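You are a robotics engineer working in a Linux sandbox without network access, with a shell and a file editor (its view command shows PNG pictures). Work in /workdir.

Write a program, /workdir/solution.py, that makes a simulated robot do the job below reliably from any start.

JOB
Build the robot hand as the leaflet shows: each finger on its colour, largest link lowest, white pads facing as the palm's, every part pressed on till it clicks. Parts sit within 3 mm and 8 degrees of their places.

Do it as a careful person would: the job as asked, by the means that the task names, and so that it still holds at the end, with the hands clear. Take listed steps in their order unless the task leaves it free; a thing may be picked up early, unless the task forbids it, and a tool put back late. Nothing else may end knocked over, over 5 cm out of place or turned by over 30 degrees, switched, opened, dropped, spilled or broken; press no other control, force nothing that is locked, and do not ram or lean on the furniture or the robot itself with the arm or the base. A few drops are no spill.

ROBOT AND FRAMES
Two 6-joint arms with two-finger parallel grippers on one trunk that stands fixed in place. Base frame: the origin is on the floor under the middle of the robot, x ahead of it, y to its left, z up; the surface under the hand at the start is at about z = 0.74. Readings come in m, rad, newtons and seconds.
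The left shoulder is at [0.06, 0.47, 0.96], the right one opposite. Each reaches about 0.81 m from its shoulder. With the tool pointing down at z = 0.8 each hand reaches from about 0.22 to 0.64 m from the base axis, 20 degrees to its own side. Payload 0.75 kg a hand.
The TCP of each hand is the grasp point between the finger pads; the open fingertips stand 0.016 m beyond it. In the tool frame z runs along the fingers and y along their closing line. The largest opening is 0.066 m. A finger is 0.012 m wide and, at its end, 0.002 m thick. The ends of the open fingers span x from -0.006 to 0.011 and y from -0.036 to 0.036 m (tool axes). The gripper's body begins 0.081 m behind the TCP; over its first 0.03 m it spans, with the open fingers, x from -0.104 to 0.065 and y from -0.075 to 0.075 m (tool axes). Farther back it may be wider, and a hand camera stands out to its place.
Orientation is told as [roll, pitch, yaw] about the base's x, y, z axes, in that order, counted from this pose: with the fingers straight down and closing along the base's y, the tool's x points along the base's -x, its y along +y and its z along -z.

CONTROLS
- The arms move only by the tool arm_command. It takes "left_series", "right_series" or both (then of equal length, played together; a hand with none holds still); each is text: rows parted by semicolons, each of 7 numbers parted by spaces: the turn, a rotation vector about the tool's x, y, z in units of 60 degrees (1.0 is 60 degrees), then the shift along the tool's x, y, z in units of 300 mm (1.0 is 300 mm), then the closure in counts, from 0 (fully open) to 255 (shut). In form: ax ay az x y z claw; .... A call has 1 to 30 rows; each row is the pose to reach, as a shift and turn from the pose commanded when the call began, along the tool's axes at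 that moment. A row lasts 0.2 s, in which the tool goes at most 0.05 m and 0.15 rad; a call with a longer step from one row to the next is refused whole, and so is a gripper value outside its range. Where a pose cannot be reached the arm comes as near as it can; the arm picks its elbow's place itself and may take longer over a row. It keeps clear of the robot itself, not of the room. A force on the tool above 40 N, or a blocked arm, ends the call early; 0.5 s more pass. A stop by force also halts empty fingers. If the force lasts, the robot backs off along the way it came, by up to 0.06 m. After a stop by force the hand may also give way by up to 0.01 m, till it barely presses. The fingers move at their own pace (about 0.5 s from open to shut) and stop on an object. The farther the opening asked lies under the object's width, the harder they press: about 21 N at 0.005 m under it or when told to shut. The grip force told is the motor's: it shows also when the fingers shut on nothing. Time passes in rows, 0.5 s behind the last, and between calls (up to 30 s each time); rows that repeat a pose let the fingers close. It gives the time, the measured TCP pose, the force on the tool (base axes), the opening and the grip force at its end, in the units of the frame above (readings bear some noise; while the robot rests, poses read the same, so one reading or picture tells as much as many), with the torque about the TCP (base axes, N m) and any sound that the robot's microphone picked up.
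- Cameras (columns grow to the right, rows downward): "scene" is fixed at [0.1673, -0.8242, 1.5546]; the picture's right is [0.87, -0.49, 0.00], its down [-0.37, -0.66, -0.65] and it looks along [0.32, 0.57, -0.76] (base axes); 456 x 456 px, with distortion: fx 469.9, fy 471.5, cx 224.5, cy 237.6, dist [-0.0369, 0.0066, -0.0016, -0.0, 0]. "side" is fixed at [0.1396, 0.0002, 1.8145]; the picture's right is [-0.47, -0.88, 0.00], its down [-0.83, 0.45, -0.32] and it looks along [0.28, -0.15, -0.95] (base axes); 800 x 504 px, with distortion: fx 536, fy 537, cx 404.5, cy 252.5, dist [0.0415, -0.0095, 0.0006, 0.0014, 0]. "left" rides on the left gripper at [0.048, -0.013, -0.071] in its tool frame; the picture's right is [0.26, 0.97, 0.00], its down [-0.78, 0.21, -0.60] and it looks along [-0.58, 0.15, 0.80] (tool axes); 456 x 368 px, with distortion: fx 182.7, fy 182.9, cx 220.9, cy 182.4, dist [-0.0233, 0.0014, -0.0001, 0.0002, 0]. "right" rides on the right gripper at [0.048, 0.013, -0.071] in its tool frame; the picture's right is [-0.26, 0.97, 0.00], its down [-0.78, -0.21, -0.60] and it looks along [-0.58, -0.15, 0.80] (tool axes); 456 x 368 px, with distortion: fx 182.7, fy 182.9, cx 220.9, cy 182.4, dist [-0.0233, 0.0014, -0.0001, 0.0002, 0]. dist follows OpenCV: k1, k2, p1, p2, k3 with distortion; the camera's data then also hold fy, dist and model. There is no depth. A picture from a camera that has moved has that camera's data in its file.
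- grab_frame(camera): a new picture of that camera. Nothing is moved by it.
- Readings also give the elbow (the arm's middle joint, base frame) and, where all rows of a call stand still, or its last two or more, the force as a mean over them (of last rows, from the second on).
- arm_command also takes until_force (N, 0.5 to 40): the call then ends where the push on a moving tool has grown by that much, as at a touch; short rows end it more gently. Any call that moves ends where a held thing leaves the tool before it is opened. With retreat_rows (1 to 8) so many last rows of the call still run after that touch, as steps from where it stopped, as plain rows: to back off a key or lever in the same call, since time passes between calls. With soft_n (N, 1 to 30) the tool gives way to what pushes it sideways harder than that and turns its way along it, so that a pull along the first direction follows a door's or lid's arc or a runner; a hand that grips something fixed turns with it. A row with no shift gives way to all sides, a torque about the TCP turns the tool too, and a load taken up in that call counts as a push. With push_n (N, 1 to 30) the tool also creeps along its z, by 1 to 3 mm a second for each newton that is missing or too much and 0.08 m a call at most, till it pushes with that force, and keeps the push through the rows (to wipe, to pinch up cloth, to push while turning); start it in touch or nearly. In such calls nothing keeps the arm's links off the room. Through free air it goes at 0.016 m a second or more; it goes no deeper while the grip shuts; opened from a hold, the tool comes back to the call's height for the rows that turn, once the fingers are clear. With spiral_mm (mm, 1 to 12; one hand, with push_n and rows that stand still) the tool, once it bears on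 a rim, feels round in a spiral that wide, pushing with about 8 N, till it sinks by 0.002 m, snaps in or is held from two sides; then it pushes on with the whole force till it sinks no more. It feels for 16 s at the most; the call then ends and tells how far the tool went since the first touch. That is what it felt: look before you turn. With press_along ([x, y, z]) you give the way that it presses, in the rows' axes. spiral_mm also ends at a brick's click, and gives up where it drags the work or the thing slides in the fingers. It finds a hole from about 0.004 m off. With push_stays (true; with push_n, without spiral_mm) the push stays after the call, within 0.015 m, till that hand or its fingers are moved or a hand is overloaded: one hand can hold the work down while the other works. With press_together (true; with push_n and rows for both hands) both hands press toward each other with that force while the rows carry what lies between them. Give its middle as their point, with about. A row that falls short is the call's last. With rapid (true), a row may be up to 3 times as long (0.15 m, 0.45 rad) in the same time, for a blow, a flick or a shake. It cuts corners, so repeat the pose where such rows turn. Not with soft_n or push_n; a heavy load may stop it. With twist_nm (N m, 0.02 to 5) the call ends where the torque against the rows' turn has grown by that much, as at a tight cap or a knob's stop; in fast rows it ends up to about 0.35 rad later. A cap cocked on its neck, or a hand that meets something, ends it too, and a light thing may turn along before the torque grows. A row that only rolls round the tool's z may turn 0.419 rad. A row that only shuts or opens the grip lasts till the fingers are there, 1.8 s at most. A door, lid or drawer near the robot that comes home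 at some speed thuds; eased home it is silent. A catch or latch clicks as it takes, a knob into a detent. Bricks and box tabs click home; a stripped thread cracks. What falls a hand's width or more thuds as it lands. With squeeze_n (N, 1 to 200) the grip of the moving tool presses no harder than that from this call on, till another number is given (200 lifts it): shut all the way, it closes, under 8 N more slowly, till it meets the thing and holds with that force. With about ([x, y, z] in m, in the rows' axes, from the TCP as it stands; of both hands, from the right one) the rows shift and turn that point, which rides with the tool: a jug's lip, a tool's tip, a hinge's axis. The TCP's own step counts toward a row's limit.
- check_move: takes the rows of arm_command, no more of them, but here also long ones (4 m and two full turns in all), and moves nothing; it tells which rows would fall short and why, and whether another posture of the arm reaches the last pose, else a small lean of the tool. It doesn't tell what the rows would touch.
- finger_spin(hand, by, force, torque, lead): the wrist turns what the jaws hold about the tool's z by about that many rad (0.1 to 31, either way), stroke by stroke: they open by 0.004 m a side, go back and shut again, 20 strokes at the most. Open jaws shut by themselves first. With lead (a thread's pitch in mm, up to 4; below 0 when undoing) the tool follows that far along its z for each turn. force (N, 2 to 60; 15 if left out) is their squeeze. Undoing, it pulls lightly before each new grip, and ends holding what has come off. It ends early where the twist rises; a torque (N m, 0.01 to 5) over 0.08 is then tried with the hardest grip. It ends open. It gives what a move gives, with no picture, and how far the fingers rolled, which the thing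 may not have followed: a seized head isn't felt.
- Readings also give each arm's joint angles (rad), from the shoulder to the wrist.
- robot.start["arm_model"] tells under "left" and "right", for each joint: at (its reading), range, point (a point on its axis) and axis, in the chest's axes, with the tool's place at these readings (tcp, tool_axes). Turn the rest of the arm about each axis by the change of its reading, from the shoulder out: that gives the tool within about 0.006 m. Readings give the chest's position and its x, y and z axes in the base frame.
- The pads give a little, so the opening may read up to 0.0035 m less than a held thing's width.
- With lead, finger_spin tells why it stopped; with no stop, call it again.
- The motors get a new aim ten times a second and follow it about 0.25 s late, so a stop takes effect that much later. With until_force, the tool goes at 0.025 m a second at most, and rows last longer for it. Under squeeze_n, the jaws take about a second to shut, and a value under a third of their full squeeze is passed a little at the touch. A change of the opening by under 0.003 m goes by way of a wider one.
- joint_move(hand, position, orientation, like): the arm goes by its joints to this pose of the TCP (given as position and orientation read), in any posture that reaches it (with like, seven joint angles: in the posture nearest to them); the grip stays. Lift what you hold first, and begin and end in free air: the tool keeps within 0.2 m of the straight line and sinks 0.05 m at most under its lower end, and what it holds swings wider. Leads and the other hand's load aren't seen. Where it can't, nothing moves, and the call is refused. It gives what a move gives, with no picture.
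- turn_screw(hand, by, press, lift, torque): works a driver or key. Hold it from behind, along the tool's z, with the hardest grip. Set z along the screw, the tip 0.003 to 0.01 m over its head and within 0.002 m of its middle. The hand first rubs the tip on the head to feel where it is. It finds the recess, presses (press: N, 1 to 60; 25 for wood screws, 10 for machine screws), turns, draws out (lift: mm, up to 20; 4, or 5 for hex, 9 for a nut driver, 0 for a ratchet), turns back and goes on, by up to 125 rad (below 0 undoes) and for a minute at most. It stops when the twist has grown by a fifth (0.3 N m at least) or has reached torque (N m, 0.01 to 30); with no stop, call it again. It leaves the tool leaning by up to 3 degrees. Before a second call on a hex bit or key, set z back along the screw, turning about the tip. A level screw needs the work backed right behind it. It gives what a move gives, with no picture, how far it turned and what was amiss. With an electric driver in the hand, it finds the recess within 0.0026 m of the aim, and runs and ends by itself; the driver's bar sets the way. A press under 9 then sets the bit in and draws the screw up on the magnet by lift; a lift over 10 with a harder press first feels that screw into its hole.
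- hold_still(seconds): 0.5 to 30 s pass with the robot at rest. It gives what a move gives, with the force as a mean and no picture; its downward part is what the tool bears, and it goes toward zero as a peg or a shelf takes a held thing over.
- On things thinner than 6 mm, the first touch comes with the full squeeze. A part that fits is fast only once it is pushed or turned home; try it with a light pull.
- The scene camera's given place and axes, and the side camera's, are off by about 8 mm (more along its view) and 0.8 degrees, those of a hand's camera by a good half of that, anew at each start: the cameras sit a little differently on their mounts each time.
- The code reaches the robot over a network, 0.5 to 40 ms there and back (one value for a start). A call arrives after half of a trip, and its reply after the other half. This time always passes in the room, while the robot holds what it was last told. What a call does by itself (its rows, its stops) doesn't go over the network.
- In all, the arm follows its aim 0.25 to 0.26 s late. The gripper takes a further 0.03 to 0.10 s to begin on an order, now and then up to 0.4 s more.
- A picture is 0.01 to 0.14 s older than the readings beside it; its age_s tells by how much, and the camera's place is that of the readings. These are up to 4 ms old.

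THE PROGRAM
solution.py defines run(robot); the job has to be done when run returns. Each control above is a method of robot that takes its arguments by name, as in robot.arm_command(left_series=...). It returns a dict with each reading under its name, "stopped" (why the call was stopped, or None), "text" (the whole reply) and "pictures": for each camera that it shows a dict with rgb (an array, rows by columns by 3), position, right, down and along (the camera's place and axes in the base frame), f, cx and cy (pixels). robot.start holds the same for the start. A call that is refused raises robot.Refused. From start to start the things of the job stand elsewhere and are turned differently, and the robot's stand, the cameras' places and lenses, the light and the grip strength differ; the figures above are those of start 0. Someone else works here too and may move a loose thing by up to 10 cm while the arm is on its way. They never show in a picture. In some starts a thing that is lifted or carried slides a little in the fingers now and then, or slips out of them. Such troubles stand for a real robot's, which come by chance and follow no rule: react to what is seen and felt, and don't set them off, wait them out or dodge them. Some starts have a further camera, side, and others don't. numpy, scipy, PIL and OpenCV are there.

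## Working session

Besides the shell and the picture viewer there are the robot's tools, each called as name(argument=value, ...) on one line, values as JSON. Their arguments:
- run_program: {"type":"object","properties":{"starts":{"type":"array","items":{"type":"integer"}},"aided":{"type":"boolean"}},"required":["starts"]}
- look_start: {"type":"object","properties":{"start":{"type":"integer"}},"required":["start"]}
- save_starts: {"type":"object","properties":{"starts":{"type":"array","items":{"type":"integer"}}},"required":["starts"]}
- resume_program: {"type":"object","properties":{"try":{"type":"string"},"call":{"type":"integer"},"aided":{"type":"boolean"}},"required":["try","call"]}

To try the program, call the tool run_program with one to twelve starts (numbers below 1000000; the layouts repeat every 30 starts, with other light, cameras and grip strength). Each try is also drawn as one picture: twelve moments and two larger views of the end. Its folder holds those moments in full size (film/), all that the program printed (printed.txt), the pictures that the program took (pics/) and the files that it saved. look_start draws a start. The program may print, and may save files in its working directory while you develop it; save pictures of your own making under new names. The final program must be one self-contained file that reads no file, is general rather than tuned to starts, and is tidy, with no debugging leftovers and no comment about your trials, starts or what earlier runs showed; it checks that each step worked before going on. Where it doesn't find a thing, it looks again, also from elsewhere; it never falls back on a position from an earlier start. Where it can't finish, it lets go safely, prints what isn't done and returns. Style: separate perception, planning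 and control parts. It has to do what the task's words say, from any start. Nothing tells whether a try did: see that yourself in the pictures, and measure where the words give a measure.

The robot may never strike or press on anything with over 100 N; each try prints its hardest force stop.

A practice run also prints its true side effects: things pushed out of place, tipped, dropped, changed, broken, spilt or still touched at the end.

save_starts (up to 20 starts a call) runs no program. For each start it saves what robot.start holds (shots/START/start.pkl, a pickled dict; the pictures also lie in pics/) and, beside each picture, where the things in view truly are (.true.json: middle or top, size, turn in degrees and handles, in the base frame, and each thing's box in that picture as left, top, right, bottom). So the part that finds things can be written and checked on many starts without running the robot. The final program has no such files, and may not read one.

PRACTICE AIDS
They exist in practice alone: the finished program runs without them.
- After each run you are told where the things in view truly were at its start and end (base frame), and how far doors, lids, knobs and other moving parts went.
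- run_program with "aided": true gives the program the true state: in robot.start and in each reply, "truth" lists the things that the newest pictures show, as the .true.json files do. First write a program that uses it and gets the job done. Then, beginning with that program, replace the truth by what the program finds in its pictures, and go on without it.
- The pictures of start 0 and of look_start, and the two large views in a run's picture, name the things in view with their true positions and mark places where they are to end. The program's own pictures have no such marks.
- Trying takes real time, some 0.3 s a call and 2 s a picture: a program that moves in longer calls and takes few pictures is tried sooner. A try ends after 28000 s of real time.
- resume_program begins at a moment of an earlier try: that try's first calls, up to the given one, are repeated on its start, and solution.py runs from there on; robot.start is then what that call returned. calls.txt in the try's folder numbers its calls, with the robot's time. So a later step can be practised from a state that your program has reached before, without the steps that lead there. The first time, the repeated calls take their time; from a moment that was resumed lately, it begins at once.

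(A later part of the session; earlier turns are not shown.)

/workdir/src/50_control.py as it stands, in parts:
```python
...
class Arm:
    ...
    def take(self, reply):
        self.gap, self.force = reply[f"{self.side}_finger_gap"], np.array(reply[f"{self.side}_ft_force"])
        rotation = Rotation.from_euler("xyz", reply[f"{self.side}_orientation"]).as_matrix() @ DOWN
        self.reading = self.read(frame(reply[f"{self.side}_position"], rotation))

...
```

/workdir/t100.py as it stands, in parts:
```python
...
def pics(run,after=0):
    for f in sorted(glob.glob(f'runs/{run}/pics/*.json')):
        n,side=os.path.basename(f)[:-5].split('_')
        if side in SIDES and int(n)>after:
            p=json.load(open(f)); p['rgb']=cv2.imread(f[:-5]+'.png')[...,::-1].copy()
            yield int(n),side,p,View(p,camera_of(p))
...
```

run_program(starts=[533,534,535,536,537,538,539,540,541,542,543,544])

```text
start 533: the program ran to its end; ended at 797 s after 454 calls; force stops 0; side effects: none; picture: runs/038_start533/film.png
truly, at the start (base frame, m): red knuckle middle [0.284, 0.025, 0.768], turned 67.0 degrees; red long link middle [0.253, -0.432, 0.763], turned 67.0 degrees; red short link middle [0.289, -0.104, 0.758], turned -179.0 degrees; fingertip middle [0.4, 0.186, 0.755], turned 10.0 degrees; green knuckle middle [0.442, 0.242, 0.768], turned -122.0 degrees; green long link middle [0.479, -0.166, 0.763], turned 174.0 degrees; green short link middle [0.511, 0.161, 0.758], turned -8.0 degrees; fingertip middle [0.412, -0.331, 0.755], turned 70.0 degrees; blue knuckle middle [0.495, -0.064, 0.768], turned -160.0 degrees; blue long link middle [0.326, -0.372, 0.763], turned 71.0 degrees; blue short link middle [0.248, 0.242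, 0.758], turned 122.0 degrees; fingertip middle [0.311, 0.122, 0.755], turned 33.0 degrees; yellow knuckle middle [0.34, 0.415, 0.768], turned 58.0 degrees; yellow long link middle [0.369, -0.142, 0.763], turned 50.0 degrees; yellow short link middle [0.329, 0.206, 0.758], turned 52.0 degrees; fingertip middle [0.451, 0.418, 0.755], turned -154.0 degrees
truly, at the end (base frame, m): red knuckle middle [0.428, 0.092, 0.864], turned -90.0 degrees; red long link middle [0.428, 0.091, 0.905], turned -90.0 degrees; red short link middle [0.424, 0.091, 0.935], turned -89.0 degrees; fingertip middle [0.425, 0.09, 0.957], turned -157.0 degrees; green knuckle middle [0.427, 0.04, 0.864], turned -90.0 degrees; green long link middle [0.427, 0.04, 0.905], turned -89.0 degrees; green short link middle [0.424, 0.04, 0.935], turned -89.0 degrees; fingertip middle [0.425, -0.068, 0.914], turned 108.0 degrees; blue knuckle middle [0.428, -0.012, 0.863], turned -90.0 degrees; blue long link middle [0.428, -0.012, 0.904], turned -90.0 degrees; blue short link middle [0.424, -0.012, 0.935], turned -90.0 degrees; fingertip middle [0.425, -0.012, 0.957], turned 40.0 degrees; yellow knuckle middle [0.427, -0.068, 0.82], turned -90.0 degrees; yellow long link middle [0.427, -0.068, 0.861], turned -90.0 degrees; yellow short link middle [0.424, -0.068, 0.892], turned -89.0 degrees; fingertip middle [0.425, 0.04, 0.957], turned -8.0 degrees
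The hand is built.

start 534: the program ran to its end; ended at 819 s after 451 calls; force stops 0; side effects: none; picture: runs/038_start534/film.png
truly, at the start (base frame, m): red knuckle middle [0.3, 0.016, 0.768], turned 3.0 degrees; red long link middle [0.379, -0.118, 0.763], turned -97.0 degrees; red short link middle [0.377, -0.024, 0.758], turned 129.0 degrees; fingertip middle [0.318, 0.165, 0.755], turned -71.0 degrees; green knuckle middle [0.296, 0.249, 0.768], turned 142.0 degrees; green long link middle [0.452, -0.193, 0.763], turned -10.0 degrees; green short link middle [0.554, 0.19, 0.758], turned 87.0 degrees; fingertip middle [0.382, 0.023, 0.755], turned 15.0 degrees; blue knuckle middle [0.351, 0.111, 0.768], turned 81.0 degrees; blue long link middle [0.511, -0.168, 0.763], turned 143.0 degrees; blue short link middle [0.371, 0.299, 0.758], turned -8.0 degrees; fingertip middle [0.279, 0.42, 0.755], turned 6.0 degrees; yellow knuckle middle [0.514, 0.276, 0.768], turned 100.0 degrees; yellow long link middle [0.443, -0.252, 0.763], turned -120.0 degrees; yellow short link middle [0.395, 0.566, 0.758], turned 84.0 degrees; fingertip middle [0.507, 0.114, 0.755], turned 124.0 degrees
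truly, at the end (base frame, m): red knuckle middle [0.428, 0.192, 0.864], turned -90.0 degrees; red long link middle [0.428, 0.192, 0.905], turned -90.0 degrees; red short link middle [0.424, 0.191, 0.935], turned -90.0 degrees; fingertip middle [0.425, 0.14, 0.957], turned 29.0 degrees; green knuckle middle [0.428, 0.14, 0.864], turned -90.0 degrees; green long link middle [0.428, 0.14, 0.905], turned -90.0 degrees; green short link middle [0.424, 0.14, 0.935], turned -90.0 degrees; fingertip middle [0.425, 0.191, 0.957], turned -121.0 degrees; blue knuckle middle [0.428, 0.088, 0.864], turned -91.0 degrees; blue long link middle [0.428, 0.088, 0.904], turned -91.0 degrees; blue short link middle [0.424, 0.088, 0.935], turned -90.0 degrees; fingertip middle [0.425, 0.088, 0.957], turned 102.0 degrees; yellow knuckle middle [0.428, 0.032, 0.82], turned -90.0 degrees; yellow long link middle [0.428, 0.032, 0.861], turned -90.0 degrees; yellow short link middle [0.424, 0.032, 0.892], turned -91.0 degrees; fingertip middle [0.425, 0.032, 0.914], turned 124.0 degrees
The hand is built.

start 535: the program ran to its end; ended at 932 s after 537 calls; force stops 0; side effects: none; picture: runs/038_start535/film.png
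truly, at the start (base frame, m): red knuckle middle [0.418, -0.126, 0.768], turned -127.0 degrees; red long link middle [0.34, -0.346, 0.763], turned 136.0 degrees; red short link middle [0.599, -0.203, 0.758], turned -106.0 degrees; fingertip middle [0.389, 0.234, 0.755], turned 162.0 degrees; green knuckle middle [0.604, 0.289, 0.768], turned -135.0 degrees; green long link middle [0.517, -0.451, 0.763], turned -63.0 degrees; green short link middle [0.581, -0.142, 0.758], turned 88.0 degrees; fingertip middle [0.44, -0.365, 0.755], turned -143.0 degrees; blue knuckle middle [0.349, -0.253, 0.768], turned -32.0 degrees; blue long link middle [0.303, -0.147, 0.763], turned 135.0 degrees; blue short link middle [0.366, 0.427, 0.758], turned -25.0 degrees; fingertip middle [0.47, 0.181, 0.755], turned 49.0 degrees; yellow knuckle middle [0.661, 0.114, 0.768], turned -120.0 degrees; yellow long link middle [0.521, -0.16, 0.763], turned 63.0 degrees; yellow short link middle [0.519, 0.218, 0.758], turned 159.0 degrees; fingertip middle [0.408, 0.105, 0.755], turned -172.0 degrees
truly, at the end (base frame, m): red knuckle middle [0.478, 0.042, 0.864], turned -90.0 degrees; red long link middle [0.478, 0.042, 0.905], turned -90.0 degrees; red short link middle [0.474, 0.042, 0.935], turned -90.0 degrees; fingertip middle [0.475, -0.01, 0.957], turned 172.0 degrees; green knuckle middle [0.478, -0.01, 0.864], turned -90.0 degrees; green long link middle [0.478, -0.01, 0.905], turned -90.0 degrees; green short link middle [0.474, -0.01, 0.935], turned -90.0 degrees; fingertip middle [0.475, -0.118, 0.914], turned 116.0 degrees; blue knuckle middle [0.478, -0.062, 0.864], turned -90.0 degrees; blue long link middle [0.478, -0.063, 0.905], turned -90.0 degrees; blue short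 link middle [0.474, -0.063, 0.935], turned -91.0 degrees; fingertip middle [0.475, -0.063, 0.957], turned 12.0 degrees; yellow knuckle middle [0.477, -0.118, 0.821], turned -90.0 degrees; yellow long link middle [0.477, -0.118, 0.862], turned -91.0 degrees; yellow short link middle [0.474, -0.118, 0.892], turned -91.0 degrees; fingertip middle [0.475, 0.042, 0.957], turned 78.0 degrees
The hand is built.

start 536: the program ran to its end; ended at 1103 s after 636 calls; force stops 1, the hardest at 57 N; side effects: none; picture: runs/038_start536/film.png
truly, at the start (base frame, m): red knuckle middle [0.293, -0.241, 0.768], turned -27.0 degrees; red long link middle [0.21, -0.531, 0.763], turned 178.0 degrees; red short link middle [0.54, -0.192, 0.758], turned -7.0 degrees; fingertip middle [0.339, 0.043, 0.755], turned -114.0 degrees; green knuckle middle [0.524, -0.108, 0.768], turned 81.0 degrees; green long link middle [0.496, -0.296, 0.763], turned -34.0 degrees; green short link middle [0.391, 0.196, 0.758], turned 135.0 degrees; fingertip middle [0.289, -0.311, 0.755], turned -58.0 degrees; blue knuckle middle [0.287, -0.385, 0.768], turned -86.0 degrees; blue long link middle [0.395, -0.479, 0.763], turned 78.0 degrees; blue short link middle [0.256, -0.143, 0.758], turned -164.0 degrees; fingertip middle [0.464, 0.032, 0.755], turned 59.0 degrees; yellow knuckle middle [0.455, -0.102, 0.768], turned 107.0 degrees; yellow long link middle [0.422, -0.558, 0.763], turned -140.0 degrees; yellow short link middle [0.625, 0.154, 0.758], turned -49.0 degrees; fingertip middle [0.482, -0.161, 0.755], turned 129.0 degrees
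truly, at the end (base frame, m): red knuckle middle [0.377, -0.058, 0.863], turned -90.0 degrees; red long link middle [0.377, -0.058, 0.904], turned -90.0 degrees; red short link middle [0.374, -0.058, 0.935], turned -90.0 degrees; fingertip middle [0.375, -0.11, 0.957], turned 165.0 degrees; green knuckle middle [0.377, -0.11, 0.864], turned -90.0 degrees; green long link middle [0.378, -0.11, 0.904], turned -89.0 degrees; green short link middle [0.374, -0.11, 0.935], turned -89.0 degrees; fingertip middle [0.375, -0.162, 0.957], turned -120.0 degrees; blue knuckle middle [0.377, -0.162, 0.863], turned -90.0 degrees; blue long link middle [0.377, -0.162, 0.904], turned -90.0 degrees; blue short link middle [0.374, -0.162, 0.935], turned -89.0 degrees; fingertip middle [0.375, -0.058, 0.957], turned 179.0 degrees; yellow knuckle middle [0.377, -0.218, 0.82], turned -89.0 degrees; yellow long link middle [0.377, -0.218, 0.861], turned -90.0 degrees; yellow short link middle [0.374, -0.218, 0.892], turned -90.0 degrees; fingertip middle [0.375, -0.218, 0.914], turned 34.0 degrees
The hand is built.

start 537: the program ran to its end; ended at 921 s after 516 calls; force stops 0; side effects: none; picture: runs/038_start537/film.png
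truly, at the start (base frame, m): red knuckle middle [0.218, 0.001, 0.768], turned 149.0 degrees; red long link middle [0.482, -0.039, 0.763], turned -171.0 degrees; red short link middle [0.349, -0.184, 0.758], turned -14.0 degrees; fingertip middle [0.341, 0.188, 0.755], turned 109.0 degrees; green knuckle middle [0.54, 0.128, 0.768], turned 172.0 degrees; green long link middle [0.321, -0.248, 0.763], turned 34.0 degrees; green short link middle [0.469, 0.119, 0.758], turned -33.0 degrees; fingertip middle [0.506, -0.2, 0.755], turned -44.0 degrees; blue knuckle middle [0.352, -0.11, 0.768], turned 162.0 degrees; blue long link middle [0.326, -0.313, 0.763], turned 76.0 degrees; blue short link middle [0.222, 0.192, 0.758], turned 25.0 degrees; fingertip middle [0.272, 0.009, 0.755], turned 83.0 degrees; yellow knuckle middle [0.373, 0.265, 0.768], turned -82.0 degrees; yellow long link middle [0.389, -0.053, 0.763], turned 101.0 degrees; yellow short link middle [0.222, 0.322, 0.758], turned 49.0 degrees; fingertip middle [0.286, 0.058, 0.755], turned 6.0 degrees
truly, at the end (base frame, m): red knuckle middle [0.378, 0.142, 0.863], turned -89.0 degrees; red long link middle [0.378, 0.142, 0.904], turned -89.0 degrees; red short link middle [0.374, 0.142, 0.935], turned -90.0 degrees; fingertip middle [0.375, 0.142, 0.957], turned 36.0 degrees; green knuckle middle [0.378, 0.09, 0.864], turned -90.0 degrees; green long link middle [0.378, 0.089, 0.905], turned -91.0 degrees; green short link middle [0.374, 0.089, 0.935], turned -90.0 degrees; fingertip middle [0.375, -0.018, 0.914], turned -11.0 degrees; blue knuckle middle [0.378, 0.038, 0.864], turned -90.0 degrees; blue long link middle [0.378, 0.037, 0.905], turned -91.0 degrees; blue short link middle [0.374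, 0.037, 0.935], turned -90.0 degrees; fingertip middle [0.375, 0.037, 0.957], turned -12.0 degrees; yellow knuckle middle [0.377, -0.018, 0.821], turned -91.0 degrees; yellow long link middle [0.377, -0.018, 0.861], turned -90.0 degrees; yellow short link middle [0.374, -0.018, 0.892], turned -90.0 degrees; fingertip middle [0.375, 0.089, 0.958], turned 159.0 degrees
The hand is built.

start 538: the program ran to its end; ended at 699 s after 413 calls; force stops 0; side effects: none; picture: runs/038_start538/film.png
truly, at the start (base frame, m): red knuckle middle [0.422, -0.494, 0.768], turned -152.0 degrees; red long link middle [0.494, -0.446, 0.763], turned -73.0 degrees; red short link middle [0.24, -0.239, 0.758], turned 173.0 degrees; fingertip middle [0.328, 0.15, 0.755], turned -95.0 degrees; green knuckle middle [0.499, -0.266, 0.768], turned 89.0 degrees; green long link middle [0.263, -0.689, 0.763], turned 53.0 degrees; green short link middle [0.491, -0.061, 0.758], turned 98.0 degrees; fingertip middle [0.277, -0.322, 0.755], turned 27.0 degrees; blue knuckle middle [0.325, -0.391, 0.768], turned -129.0 degrees; blue long link middle [0.388, -0.083, 0.763], turned 41.0 degrees; blue short link middle [0.212, -0.157, 0.758], turned -114.0 degrees; fingertip middle [0.289, -0.182, 0.755], turned -83.0 degrees; yellow knuckle middle [0.276, 0.034, 0.768], turned 62.0 degrees; yellow long link middle [0.215, -0.534, 0.763], turned 67.0 degrees; yellow short link middle [0.3, -0.103, 0.758], turned 180.0 degrees; fingertip middle [0.49, -0.168, 0.755], turned -25.0 degrees
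truly, at the end (base frame, m): red knuckle middle [0.378, -0.158, 0.864], turned -90.0 degrees; red long link middle [0.378, -0.158, 0.905], turned -89.0 degrees; red short link middle [0.374, -0.158, 0.935], turned -90.0 degrees; fingertip middle [0.376, -0.158, 0.957], turned 30.0 degrees; green knuckle middle [0.377, -0.21, 0.864], turned -90.0 degrees; green long link middle [0.377, -0.21, 0.904], turned -91.0 degrees; green short link middle [0.374, -0.21, 0.935], turned -90.0 degrees; fingertip middle [0.375, -0.262, 0.957], turned -133.0 degrees; blue knuckle middle [0.377, -0.262, 0.864], turned -90.0 degrees; blue long link middle [0.377, -0.262, 0.904], turned -91.0 degrees; blue short link middle [0.374, -0.262, 0.935], turned -90.0 degrees; fingertip middle [0.375, -0.21, 0.957], turned -113.0 degrees; yellow knuckle middle [0.377, -0.318, 0.821], turned -90.0 degrees; yellow long link middle [0.378, -0.318, 0.861], turned -91.0 degrees; yellow short link middle [0.374, -0.318, 0.892], turned -90.0 degrees; fingertip middle [0.375, -0.318, 0.914], turned -7.0 degrees
The hand is built.

start 539: the program ran to its end; ended at 860 s after 487 calls; force stops 0; side effects: none; picture: runs/038_start539/film.png
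truly, at the start (base frame, m): red knuckle middle [0.354, -0.201, 0.768], turned -46.0 degrees; red long link middle [0.55, -0.225, 0.763], turned -55.0 degrees; red short link middle [0.476, -0.293, 0.758], turned -97.0 degrees; fingertip middle [0.473, 0.078, 0.755], turned 171.0 degrees; green knuckle middle [0.299, -0.104, 0.768], turned 73.0 degrees; green long link middle [0.258, -0.217, 0.763], turned 97.0 degrees; green short link middle [0.542, 0.109, 0.758], turned 151.0 degrees; fingertip middle [0.389, -0.398, 0.755], turned -99.0 degrees; blue knuckle middle [0.296, -0.273, 0.768], turned 83.0 degrees; blue long link middle [0.31, -0.337, 0.763], turned 59.0 degrees; blue short link middle [0.608, 0.163, 0.758], turned 129.0 degrees; fingertip middle [0.337, 0.019, 0.755], turned -1.0 degrees; yellow knuckle middle [0.392, 0.129, 0.768], turned -22.0 degrees; yellow long link middle [0.456, -0.468, 0.763], turned -28.0 degrees; yellow short link middle [0.595, -0.03, 0.758], turned 179.0 degrees; fingertip middle [0.331, 0.341, 0.755], turned 143.0 degrees
truly, at the end (base frame, m): red knuckle middle [0.427, -0.008, 0.864], turned -90.0 degrees; red long link middle [0.427, -0.008, 0.905], turned -90.0 degrees; red short link middle [0.424, -0.007, 0.935], turned -91.0 degrees; fingertip middle [0.425, -0.06, 0.957], turned -177.0 degrees; green knuckle middle [0.428, -0.06, 0.863], turned -90.0 degrees; green long link middle [0.428, -0.06, 0.904], turned -90.0 degrees; green short link middle [0.424, -0.06, 0.935], turned -90.0 degrees; fingertip middle [0.425, -0.168, 0.914], turned -115.0 degrees; blue knuckle middle [0.428, -0.112, 0.863], turned -90.0 degrees; blue long link middle [0.428, -0.112, 0.904], turned -91.0 degrees; blue short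 link middle [0.424, -0.112, 0.935], turned -90.0 degrees; fingertip middle [0.425, -0.112, 0.957], turned 47.0 degrees; yellow knuckle middle [0.428, -0.168, 0.821], turned -90.0 degrees; yellow long link middle [0.428, -0.168, 0.861], turned -90.0 degrees; yellow short link middle [0.424, -0.168, 0.892], turned -90.0 degrees; fingertip middle [0.425, -0.007, 0.957], turned -33.0 degrees
The hand is built.

start 540: the program ran to its end; ended at 1150 s after 635 calls; force stops 0; side effects: none; picture: runs/038_start540/film.png
truly, at the start (base frame, m): red knuckle middle [0.316, -0.108, 0.768], turned 91.0 degrees; red long link middle [0.409, -0.369, 0.763], turned -165.0 degrees; red short link middle [0.322, -0.478, 0.758], turned -147.0 degrees; fingertip middle [0.375, 0.035, 0.755], turned -175.0 degrees; green knuckle middle [0.507, 0.212, 0.768], turned 69.0 degrees; green long link middle [0.268, -0.248, 0.763], turned -65.0 degrees; green short link middle [0.555, 0.082, 0.758], turned -100.0 degrees; fingertip middle [0.336, -0.565, 0.755], turned -128.0 degrees; blue knuckle middle [0.492, -0.323, 0.768], turned 162.0 degrees; blue long link middle [0.573, -0.105, 0.763], turned -73.0 degrees; blue short link middle [0.365, 0.08, 0.758], turned -134.0 degrees; fingertip middle [0.25, -0.129, 0.755], turned 157.0 degrees; yellow knuckle middle [0.452, 0.055, 0.768], turned -32.0 degrees; yellow long link middle [0.502, -0.517, 0.763], turned 13.0 degrees; yellow short link middle [0.26, -0.078, 0.758], turned 88.0 degrees; fingertip middle [0.546, -0.014, 0.755], turned -15.0 degrees
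truly, at the end (base frame, m): red knuckle middle [0.427, -0.108, 0.863], turned -90.0 degrees; red long link middle [0.427, -0.108, 0.904], turned -90.0 degrees; red short link middle [0.424, -0.108, 0.935], turned -90.0 degrees; fingertip middle [0.425, -0.212, 0.957], turned 79.0 degrees; green knuckle middle [0.427, -0.16, 0.864], turned -90.0 degrees; green long link middle [0.428, -0.16, 0.905], turned -91.0 degrees; green short link middle [0.424, -0.16, 0.935], turned -91.0 degrees; fingertip middle [0.425, -0.268, 0.914], turned -86.0 degrees; blue knuckle middle [0.427, -0.212, 0.863], turned -90.0 degrees; blue long link middle [0.427, -0.212, 0.904], turned -90.0 degrees; blue short link middle [0.424, -0.212, 0.935], turned -90.0 degrees; fingertip middle [0.425, -0.16, 0.957], turned 66.0 degrees; yellow knuckle middle [0.427, -0.268, 0.82], turned -90.0 degrees; yellow long link middle [0.427, -0.268, 0.861], turned -90.0 degrees; yellow short link middle [0.424, -0.268, 0.892], turned -90.0 degrees; fingertip middle [0.425, -0.108, 0.957], turned -62.0 degrees
The hand is built.

start 541: the program ran to its end; ended at 1018 s after 568 calls; force stops 0; side effects: none; picture: runs/038_start541/film.png
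truly, at the start (base frame, m): red knuckle middle [0.351, -0.22, 0.768], turned -40.0 degrees; red long link middle [0.561, -0.144, 0.763], turned 87.0 degrees; red short link middle [0.295, -0.356, 0.758], turned 49.0 degrees; fingertip middle [0.392, 0.329, 0.755], turned -152.0 degrees; green knuckle middle [0.402, -0.002, 0.768], turned 23.0 degrees; green long link middle [0.617, -0.384, 0.763], turned -112.0 degrees; green short link middle [0.405, 0.072, 0.758], turned 21.0 degrees; fingertip middle [0.471, -0.201, 0.755], turned 155.0 degrees; blue knuckle middle [0.37, -0.388, 0.768], turned 157.0 degrees; blue long link middle [0.49, -0.436, 0.763], turned 70.0 degrees; blue short link middle [0.321, -0.115, 0.758], turned 121.0 degrees; fingertip middle [0.569, -0.093, 0.755], turned -87.0 degrees; yellow knuckle middle [0.501, 0.14, 0.768], turned -164.0 degrees; yellow long link middle [0.439, -0.328, 0.763], turned -36.0 degrees; yellow short link middle [0.623, -0.124, 0.758], turned 146.0 degrees; fingertip middle [0.332, -0.014, 0.755], turned 36.0 degrees
truly, at the end (base frame, m): red knuckle middle [0.478, -0.008, 0.863], turned -91.0 degrees; red long link middle [0.478, -0.008, 0.904], turned -90.0 degrees; red short link middle [0.474, -0.008, 0.935], turned -91.0 degrees; fingertip middle [0.475, -0.008, 0.957], turned 40.0 degrees; green knuckle middle [0.477, -0.06, 0.864], turned -90.0 degrees; green long link middle [0.477, -0.061, 0.905], turned -90.0 degrees; green short link middle [0.474, -0.061, 0.935], turned -90.0 degrees; fingertip middle [0.475, -0.061, 0.957], turned 167.0 degrees; blue knuckle middle [0.477, -0.112, 0.863], turned -90.0 degrees; blue long link middle [0.477, -0.112, 0.904], turned -90.0 degrees; blue short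 link middle [0.474, -0.112, 0.935], turned -90.0 degrees; fingertip middle [0.475, -0.168, 0.914], turned -80.0 degrees; yellow knuckle middle [0.477, -0.168, 0.821], turned -90.0 degrees; yellow long link middle [0.477, -0.168, 0.861], turned -90.0 degrees; yellow short link middle [0.474, -0.168, 0.892], turned -90.0 degrees; fingertip middle [0.475, -0.112, 0.957], turned -123.0 degrees
The hand is built.

start 542: the program ran to its end; ended at 874 s after 494 calls; force stops 0; side effects: none; picture: runs/038_start542/film.png
truly, at the start (base frame, m): red knuckle middle [0.583, -0.237, 0.768], turned -70.0 degrees; red long link middle [0.314, -0.233, 0.763], turned 16.0 degrees; red short link middle [0.566, -0.3, 0.758], turned 100.0 degrees; fingertip middle [0.349, 0.044, 0.755], turned 129.0 degrees; green knuckle middle [0.481, 0.172, 0.768], turned -56.0 degrees; green long link middle [0.39, -0.303, 0.763], turned 130.0 degrees; green short link middle [0.379, -0.096, 0.758], turned 113.0 degrees; fingertip middle [0.425, -0.467, 0.755], turned -65.0 degrees; blue knuckle middle [0.371, -0.246, 0.768], turned -100.0 degrees; blue long link middle [0.326, -0.047, 0.763], turned 77.0 degrees; blue short link middle [0.591, -0.021, 0.758], turned -56.0 degrees; fingertip middle [0.382, 0.396, 0.755], turned 140.0 degrees; yellow knuckle middle [0.474, 0.303, 0.768], turned 141.0 degrees; yellow long link middle [0.306, -0.342, 0.763], turned 172.0 degrees; yellow short link middle [0.539, 0.173, 0.758], turned -166.0 degrees; fingertip middle [0.58, 0.095, 0.755], turned 94.0 degrees
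truly, at the end (base frame, m): red knuckle middle [0.478, 0.042, 0.863], turned -90.0 degrees; red long link middle [0.478, 0.042, 0.904], turned -90.0 degrees; red short link middle [0.474, 0.042, 0.935], turned -91.0 degrees; fingertip middle [0.474, -0.118, 0.914], turned 105.0 degrees; green knuckle middle [0.477, -0.01, 0.863], turned -89.0 degrees; green long link middle [0.477, -0.01, 0.904], turned -90.0 degrees; green short link middle [0.474, -0.01, 0.935], turned -90.0 degrees; fingertip middle [0.475, -0.062, 0.957], turned -97.0 degrees; blue knuckle middle [0.478, -0.062, 0.864], turned -90.0 degrees; blue long link middle [0.478, -0.062, 0.905], turned -89.0 degrees; blue short link middle [0.474, -0.062, 0.935], turned -89.0 degrees; fingertip middle [0.475, -0.01, 0.957], turned -15.0 degrees; yellow knuckle middle [0.477, -0.118, 0.821], turned -90.0 degrees; yellow long link middle [0.477, -0.118, 0.862], turned -90.0 degrees; yellow short link middle [0.473, -0.118, 0.892], turned -91.0 degrees; fingertip middle [0.475, 0.042, 0.957], turned -8.0 degrees
The hand is built.

start 543: the program ran to its end; ended at 872 s after 492 calls; force stops 0; side effects: none; picture: runs/038_start543/film.png
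truly, at the start (base frame, m): red knuckle middle [0.458, -0.285, 0.768], turned -16.0 degrees; red long link middle [0.4, -0.397, 0.763], turned -86.0 degrees; red short link middle [0.309, -0.237, 0.758], turned 1.0 degrees; fingertip middle [0.61, 0.235, 0.755], turned -86.0 degrees; green knuckle middle [0.347, -0.001, 0.768], turned 115.0 degrees; green long link middle [0.37, -0.241, 0.763], turned 36.0 degrees; green short link middle [0.397, 0.349, 0.758], turned 18.0 degrees; fingertip middle [0.554, -0.135, 0.755], turned -43.0 degrees; blue knuckle middle [0.478, -0.22, 0.768], turned 9.0 degrees; blue long link middle [0.489, -0.164, 0.763], turned -173.0 degrees; blue short link middle [0.331, 0.142, 0.758], turned -150.0 degrees; fingertip middle [0.626, -0.014, 0.755], turned 164.0 degrees; yellow knuckle middle [0.514, 0.462, 0.768], turned -5.0 degrees; yellow long link middle [0.518, -0.37, 0.763], turned 134.0 degrees; yellow short link middle [0.508, 0.201, 0.758], turned 9.0 degrees; fingertip middle [0.366, -0.081, 0.755], turned -29.0 degrees
truly, at the end (base frame, m): red knuckle middle [0.477, 0.042, 0.864], turned -90.0 degrees; red long link middle [0.477, 0.042, 0.905], turned -89.0 degrees; red short link middle [0.474, 0.042, 0.935], turned -89.0 degrees; fingertip middle [0.475, 0.042, 0.957], turned -88.0 degrees; green knuckle middle [0.477, -0.01, 0.864], turned -90.0 degrees; green long link middle [0.477, -0.01, 0.905], turned -90.0 degrees; green short link middle [0.474, -0.01, 0.935], turned -91.0 degrees; fingertip middle [0.475, -0.01, 0.957], turned -80.0 degrees; blue knuckle middle [0.478, -0.062, 0.864], turned -90.0 degrees; blue long link middle [0.478, -0.062, 0.905], turned -90.0 degrees; blue short link middle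 [0.474, -0.062, 0.935], turned -90.0 degrees; fingertip middle [0.476, -0.062, 0.957], turned -176.0 degrees; yellow knuckle middle [0.477, -0.118, 0.821], turned -90.0 degrees; yellow long link middle [0.477, -0.118, 0.861], turned -90.0 degrees; yellow short link middle [0.474, -0.118, 0.892], turned -90.0 degrees; fingertip middle [0.475, -0.119, 0.914], turned 31.0 degrees
The hand is built.

start 544: the program ran to its end; ended at 900 s after 510 calls; force stops 0; side effects: none; picture: runs/038_start544/film.png
truly, at the start (base frame, m): red knuckle middle [0.532, -0.407, 0.768], turned 33.0 degrees; red long link middle [0.552, -0.17, 0.763], turned -55.0 degrees; red short link middle [0.484, -0.472, 0.758], turned -117.0 degrees; fingertip middle [0.381, 0.171, 0.755], turned 180.0 degrees; green knuckle middle [0.332, 0.132, 0.768], turned 15.0 degrees; green long link middle [0.452, -0.38, 0.763], turned -135.0 degrees; green short link middle [0.265, 0.243, 0.758], turned 122.0 degrees; fingertip middle [0.317, -0.444, 0.755], turned -98.0 degrees; blue knuckle middle [0.504, -0.318, 0.768], turned -87.0 degrees; blue long link middle [0.385, -0.258, 0.763], turned -82.0 degrees; blue short link middle [0.35, 0.047, 0.758], turned -30.0 degrees; fingertip middle [0.549, 0.234, 0.755], turned -164.0 degrees; yellow knuckle middle [0.445, 0.015, 0.768], turned 39.0 degrees; yellow long link middle [0.321, -0.098, 0.763], turned 133.0 degrees; yellow short link middle [0.438, 0.13, 0.758], turned -174.0 degrees; fingertip middle [0.345, -0.185, 0.755], turned -18.0 degrees
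truly, at the end (base frame, m): red knuckle middle [0.427, -0.058, 0.864], turned -90.0 degrees; red long link middle [0.427, -0.058, 0.905], turned -90.0 degrees; red short link middle [0.424, -0.058, 0.935], turned -90.0 degrees; fingertip middle [0.425, -0.11, 0.957], turned 91.0 degrees; green knuckle middle [0.427, -0.11, 0.863], turned -89.0 degrees; green long link middle [0.427, -0.11, 0.904], turned -90.0 degrees; green short link middle [0.424, -0.11, 0.935], turned -91.0 degrees; fingertip middle [0.425, -0.218, 0.914], turned -64.0 degrees; blue knuckle middle [0.427, -0.162, 0.863], turned -90.0 degrees; blue long link middle [0.427, -0.162, 0.904], turned -90.0 degrees; blue short link middle [0.424, -0.162, 0.935], turned -90.0 degrees; fingertip middle [0.425, -0.058, 0.957], turned 119.0 degrees; yellow knuckle middle [0.427, -0.218, 0.821], turned -90.0 degrees; yellow long link middle [0.427, -0.218, 0.862], turned -91.0 degrees; yellow short link middle [0.424, -0.218, 0.892], turned -91.0 degrees; fingertip middle [0.425, -0.162, 0.957], turned -70.0 degrees
The hand is built.
```

```bash
cd /workdir && md5sum solution.py backup/final_c.py && ls runs/038_start536 && ls runs/038_start536/pics | wc -l && cat runs/038_start536/printed.txt && head -5 runs/038_start536/calls.txt | cut -c1-250 && grep -n -i "stop\|joint_move" runs/038_start536/calls.txt | cut -c1-300; cat t100.py
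```

```text
ae87893e7f968809917d27581bc8ccba  solution.py
ae87893e7f968809917d27581bc8ccba  backup/final_c.py
calls.txt
film
film.png
pics
printed.txt
solution.py
256
The hand is built.
1 1.0 s joint_move
2 1.8 s joint_move
3 5.2 s arm_command
4 6.8 s arm_command
5 6.8 s grab_frame
1:1 1.0 s joint_move
2:2 1.8 s joint_move
129:129 236.6 s joint_move
480:480 806.3 s joint_move
484:484 817.2 s joint_move
511:511 863.9 s joint_move
from lib import *
import json,sys
def pics(run,after=0):
    for f in sorted(glob.glob(f'runs/{run}/pics/*.json')):
        n,side=os.path.basename(f)[:-5].split('_')
        if side in SIDES and int(n)>after:
            p=json.load(open(f)); p['rgb']=cv2.imread(f[:-5]+'.png')[...,::-1].copy()
            yield int(n),side,p,View(p,camera_of(p))
if __name__=='__main__':
    T=np.array([0.317,-0.066,0.763]); tiles=[]
    for n,side,p,v in pics('035_start532',85):
        px=v.project(T); d=length(T-v.eye)
        if v.inside(px,30) and d<0.27:
            r=int(0.06/d*183); M=np.array([[125/r,0,125-px[0]*125/r],[0,125/r,125-px[1]*125/r]])
            t=cv2.warpAffine(p['rgb'][...,::-1],M,(250,250),flags=cv2.INTER_CUBIC); cv2.putText(t,'%d %s %.0f'%(n,side[0],1000*d),(3,14),0,0.5,(255,255,255),1); tiles.append(t)
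    print(len(tiles)); tiles=(tiles+[np.zeros((250,250,3),np.uint8)]*15)[:15]
    cv2.imwrite('/tmp/s.png',np.vstack([np.hstack(tiles[i:i+5]) for i in (0,5,10)]))
```

View /workdir/runs/038_start536/film.png

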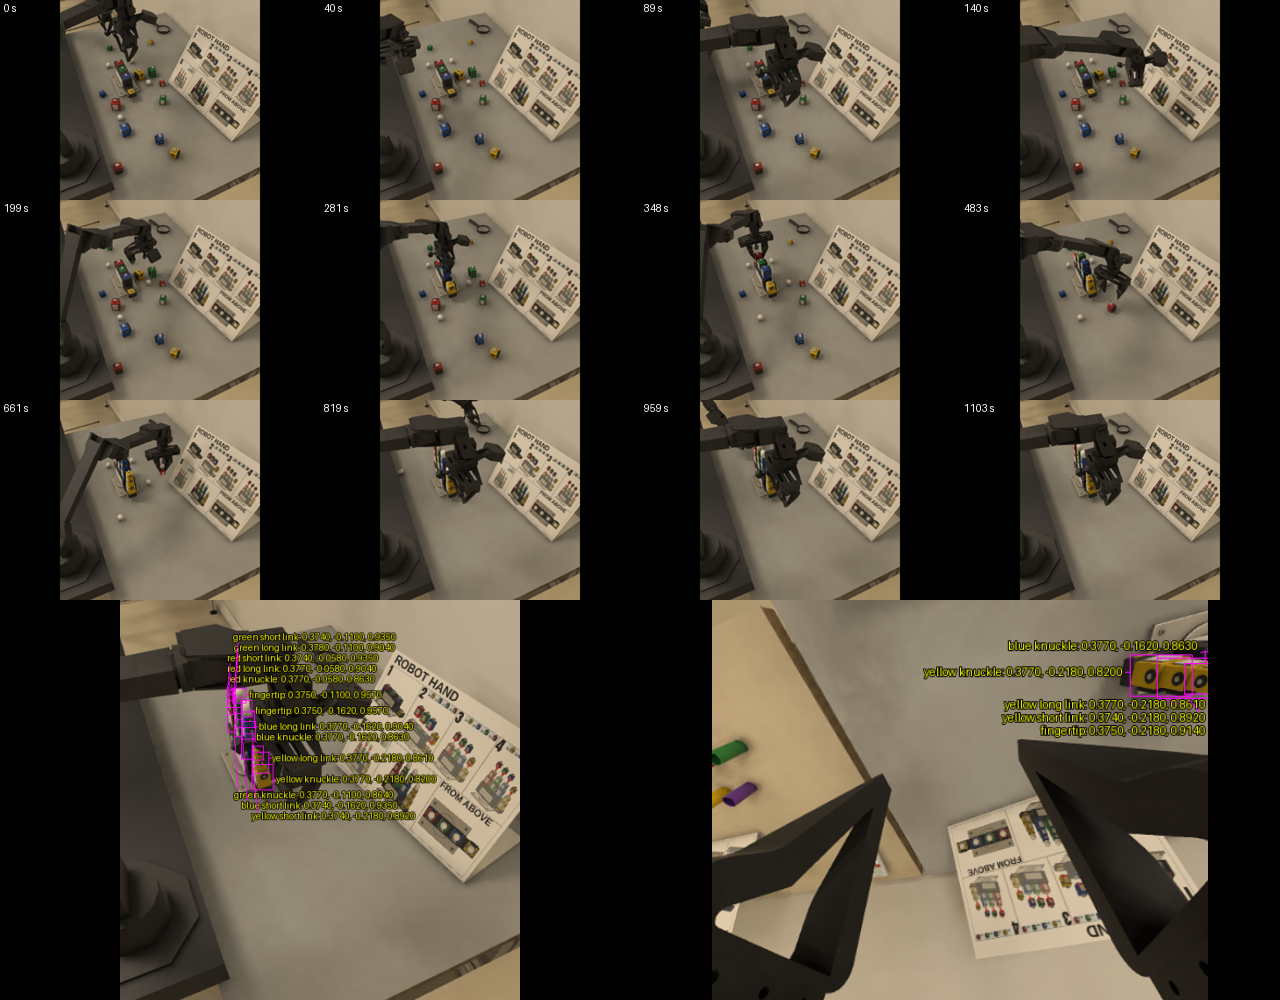

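```bash
cd /workdir && awk '/grab_frame/{n++; $0=$0" pic"n} (NR>=119&&NR<=135)||(NR>=464&&NR<=518){print}' runs/038_start536/calls.txt | paste -sd'|' | sed 's/arm_command/a/g'; ls runs/038_start536/pics | head -12; ls runs/038_start536/film
```

```text
119 222.4 s a|120 223.9 s a|121 225.3 s a|122 228.9 s a|123 228.9 s grab_frame pic45|124 230.5 s a|125 231.9 s a|126 233.6 s a|127 234.5 s a|128 235.8 s a|129 236.6 s joint_move|130 239.1 s a|131 239.1 s grab_frame pic46|132 245.6 s a|133 245.6 s grab_frame pic47|134 251.5 s a|135 251.5 s grab_frame pic48|464 774.1 s a|465 777.8 s a|466 781.3 s a|467 781.4 s grab_frame pic87|468 783.2 s a|469 783.2 s grab_frame pic88|470 788.0 s a|471 788.0 s grab_frame pic89|472 789.7 s a|473 791.0 s a|474 792.6 s a|475 793.7 s a|476 795.5 s a|477 797.9 s a|478 800.0 s a|479 801.6 s a|480 806.3 s joint_move|481 810.3 s a|482 811.2 s a|483 812.8 s a|484 817.2 s joint_move|485 819.5 s a|486 819.5 s grab_frame pic90|487 822.3 s a|488 822.3 s grab_frame pic91|489 824.7 s a|490 824.7 s grab_frame pic92|491 826.2 s a|492 826.3 s grab_frame pic93|493 827.8 s a|494 827.8 s grab_frame pic94|495 829.9 s a|496 834.0 s a|497 834.1 s grab_frame pic95|498 837.8 s a|499 837.8 s grab_frame pic96|500 841.1 s a|501 843.0 s a|502 843.1 s grab_frame pic97|503 847.6 s a|504 847.6 s grab_frame pic98|505 852.5 s a|506 852.5 s grab_frame pic99|507 856.2 s a|508 860.7 s a|509 861.6 s a|510 863.2 s a|511 863.9 s joint_move|512 865.3 s a|513 865.3 s grab_frame pic100|514 872.1 s a|515 875.5 s a|516 875.5 s grab_frame pic101|517 877.3 s a|518 877.3 s grab_frame pic102
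000_left.json
000_left.png
000_right.json
000_right.png
000_scene.json
000_scene.png
000_side.json
000_side.png
006_right.json
006_right.png
009_right.json
009_right.png
00_0s.png
01_40s.png
02_89s.png
03_140s.png
04_199s.png
05_281s.png
06_348s.png
07_483s.png
08_661s.png
09_819s.png
10_959s.png
11_1103s.png
```

```bash
cd /workdir && OMP_NUM_THREADS=1 python - <<'EOF'
from t100 import *
np.set_printoptions(linewidth=200,suppress=True,precision=3)
P=list(pics('038_start536'))
print(len(P))
tiles=[]
for i in (44,45,46,47,88,89,90,91,98,99,100,101):
    n,side,p,v=P[i-1]; print(i,n,side,np.array(p['position']),np.array(p['along']))
    t=p['rgb'][...,::-1].copy(); cv2.putText(t,'%d %s'%(i,side),(3,16),0,0.6,(255,255,255),2); tiles.append(t)
cv2.imwrite('/tmp/s536.png',np.vstack([np.hstack(tiles[i:i+4]) for i in (0,4,8)]))
EOF
```

```text
124
44 136 right [ 0.362 -0.239  0.955] [ 0.162  0.353 -0.921]
45 149 right [ 0.26  -0.375  0.933] [ 0.391 -0.094 -0.916]
46 158 right [ 0.392 -0.471  0.905] [-0.355  0.004 -0.935]
47 160 right [ 0.39  -0.524  0.905] [-0.354  0.052 -0.934]
88 518 left [0.383 0.038 0.862] [ 0.909 -0.016 -0.416]
89 520 left [0.475 0.056 0.923] [-0.166 -0.11  -0.98 ]
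90 536 left [0.641 0.263 0.838] [ 0.964 -0.114 -0.239]
91 538 left [0.627 0.38  0.836] [ 0.781 -0.618 -0.097]
98 554 left [0.295 0.027 0.869] [-0.541  0.65  -0.534]
99 556 left [0.254 0.207 0.871] [ 0.075 -0.598 -0.798]
100 564 right [0.215 0.07  0.922] [ 0.003 -0.182 -0.983]
101 567 left [0.225 0.04  0.923] [-0.075  0.197 -0.978]
```

View /tmp/s536.png

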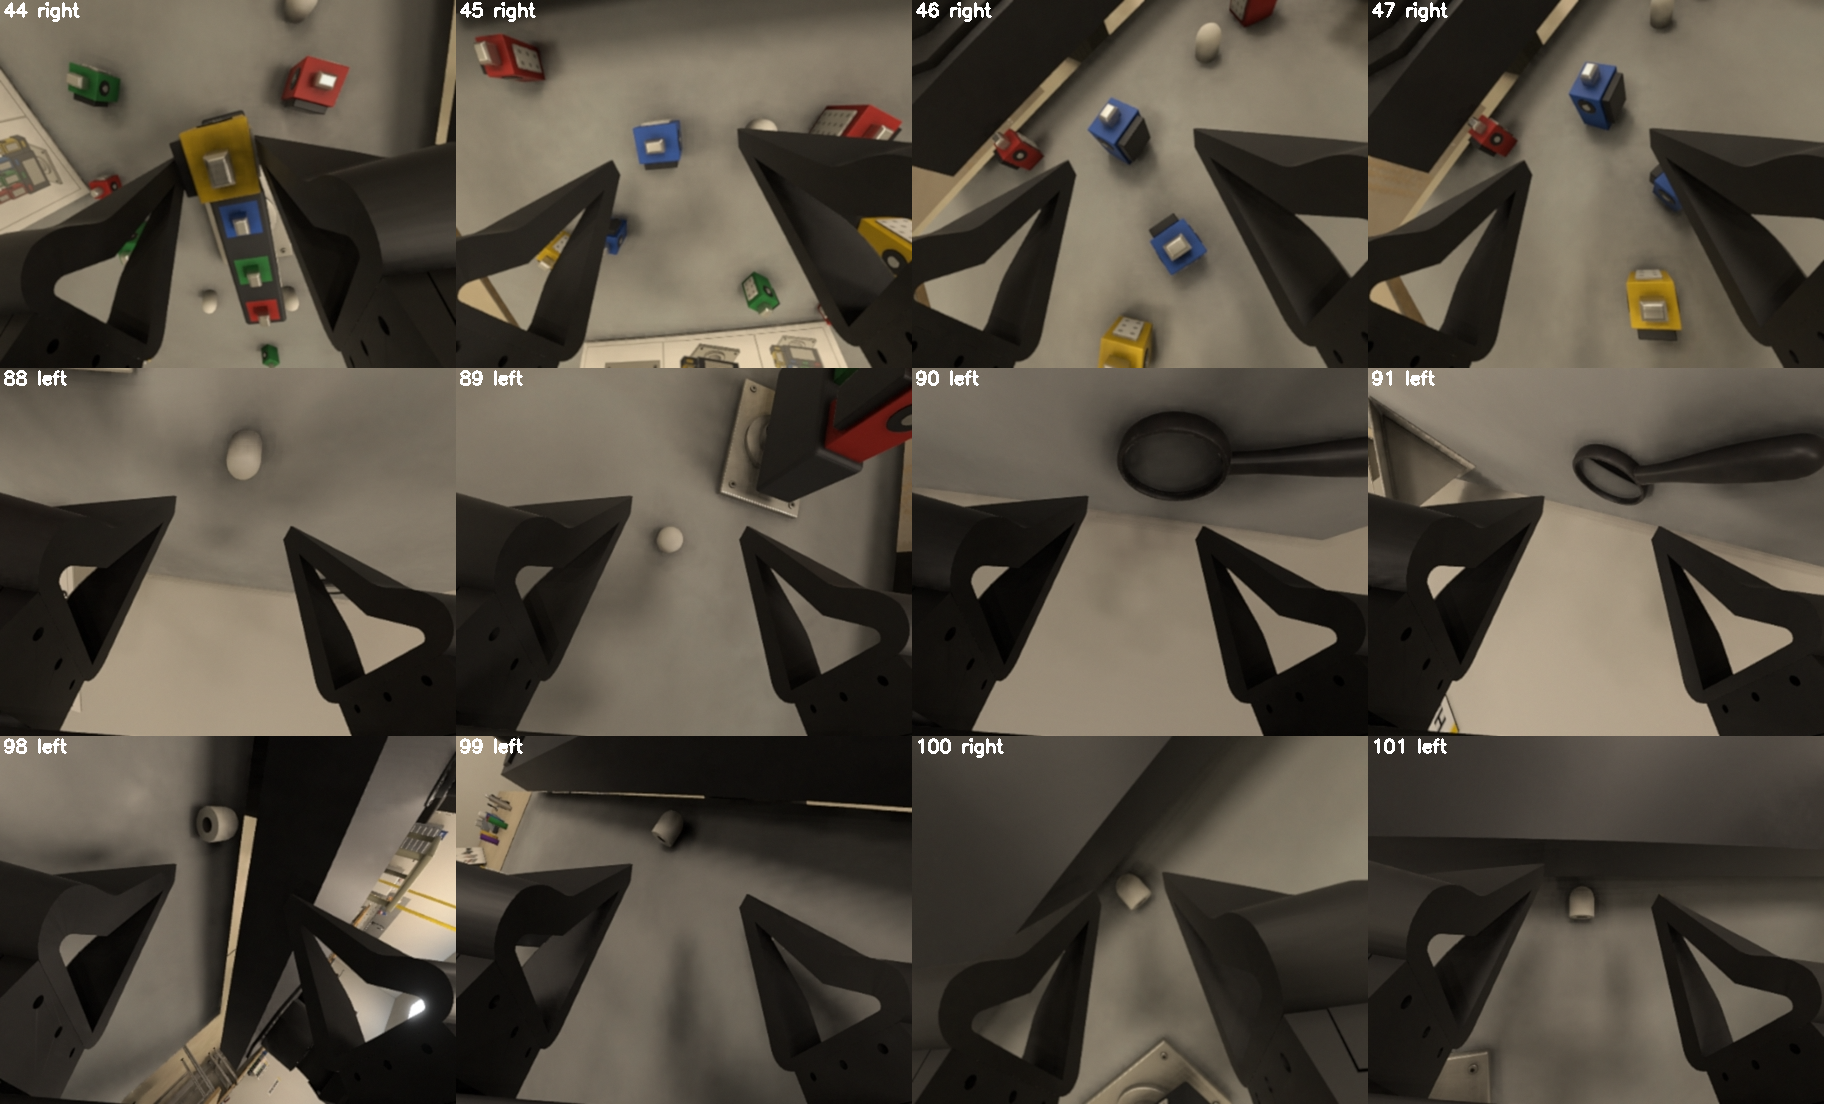

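```bash
cd /workdir && cat > solution.py <<'EOF'
def run(robot):
    print(robot.start["stopped"])
    print("\n".join(l for l in robot.start["text"].split("\n") if not l.startswith("chest"))[:1800])
    for camera in ("scene", "side"):
        try: robot.grab_frame(camera=camera)
        except robot.Refused: pass
EOF
```

```text
(no output)
```

resume_program(try="038_start536", call=508)

```text
start 536: the program ran to its end; ended at 861 s after 2 calls; force stops 1, the hardest at 57 N; side effects: none; picture: runs/039_start536/film.png
truly, at the start (base frame, m): red knuckle middle [0.293, -0.241, 0.768], turned -27.0 degrees; red long link middle [0.21, -0.531, 0.763], turned 178.0 degrees; red short link middle [0.54, -0.192, 0.758], turned -7.0 degrees; fingertip middle [0.339, 0.043, 0.755], turned -114.0 degrees; green knuckle middle [0.524, -0.108, 0.768], turned 81.0 degrees; green long link middle [0.496, -0.296, 0.763], turned -34.0 degrees; green short link middle [0.391, 0.196, 0.758], turned 135.0 degrees; fingertip middle [0.289, -0.311, 0.755], turned -58.0 degrees; blue knuckle middle [0.287, -0.385, 0.768], turned -86.0 degrees; blue long link middle [0.395, -0.479, 0.763], turned 78.0 degrees; blue short link middle [0.256, -0.143, 0.758], turned -164.0 degrees; fingertip middle [0.464, 0.032, 0.755], turned 59.0 degrees; yellow knuckle middle [0.455, -0.102, 0.768], turned 107.0 degrees; yellow long link middle [0.422, -0.558, 0.763], turned -140.0 degrees; yellow short link middle [0.625, 0.154, 0.758], turned -49.0 degrees; fingertip middle [0.482, -0.161, 0.755], turned 129.0 degrees
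truly, at the end (base frame, m): red knuckle middle [0.377, -0.058, 0.863], turned -90.0 degrees; red long link middle [0.378, -0.058, 0.904], turned -90.0 degrees; red short link middle [0.374, -0.058, 0.935], turned -90.0 degrees; fingertip middle [0.375, -0.109, 0.957], turned 165.0 degrees; green knuckle middle [0.378, -0.11, 0.864], turned -90.0 degrees; green long link middle [0.378, -0.11, 0.905], turned -89.0 degrees; green short link middle [0.374, -0.109, 0.935], turned -89.0 degrees; fingertip middle [0.375, -0.162, 0.957], turned -120.0 degrees; blue knuckle middle [0.377, -0.162, 0.863], turned -90.0 degrees; blue long link middle [0.377, -0.162, 0.904], turned -90.0 degrees; blue short link middle [0.374, -0.162, 0.935], turned -89.0 degrees; fingertip middle [0.196, 0.055, 0.752], turned 86.0 degrees; yellow knuckle middle [0.377, -0.218, 0.82], turned -89.0 degrees; yellow long link middle [0.377, -0.218, 0.861], turned -90.0 degrees; yellow short link middle [0.374, -0.218, 0.892], turned -90.0 degrees; fingertip middle [0.375, -0.218, 0.914], turned 34.0 degrees
None
time_s: 860.7
left_position: [0.3245, 0.4997, 1.0617]
left_orientation: [-0.002, 0.016, 0.009]
left_ft_force: [1.8, -0.2, -1.5]
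left_wrist_torque: [-0.02, -0.06, 0.04]
left_finger_gap: 0.066
left_finger_force: 0.1
left_joint angles: [-0.113, -0.297, 0.0, 1.876, 0.0, 1.578, -0.105]
left_elbow: [0.028, 0.4666, 1.2643]
right_position: [0.2117, 0.0559, 0.8425]
right_orientation: [0.01, 0.522, -0.605]
right_ft_force: [0.8, 0.8, 1.8]
right_wrist_torque: [-0.05, 0.01, 0.07]
right_finger_gap: 0.0359
right_finger_force: 0.1
right_joint angles: [1.11, 0.752, 0.0, 1.241, 0.576, 1.126, 1.47]
right_elbow: [0.1725, -0.2502, 1.1405]
right hand out of reach, approached as far as the arm can: row 19 (row 19: the arm would meet the robot's body; short by 0.005 m and 0.0 rad)
right joints allow a turn about the tool's z of: [1.571, -4.538]
stops so far: 1, the hardest at 57 N
```

```bash
cd /workdir && cp solution.py probe_solution.py && cp backup/final_c.py solution.py
```

```text
(no output)
```

```bash
cd /workdir && cp probe_solution.py solution.py
```

```text
(no output)
```

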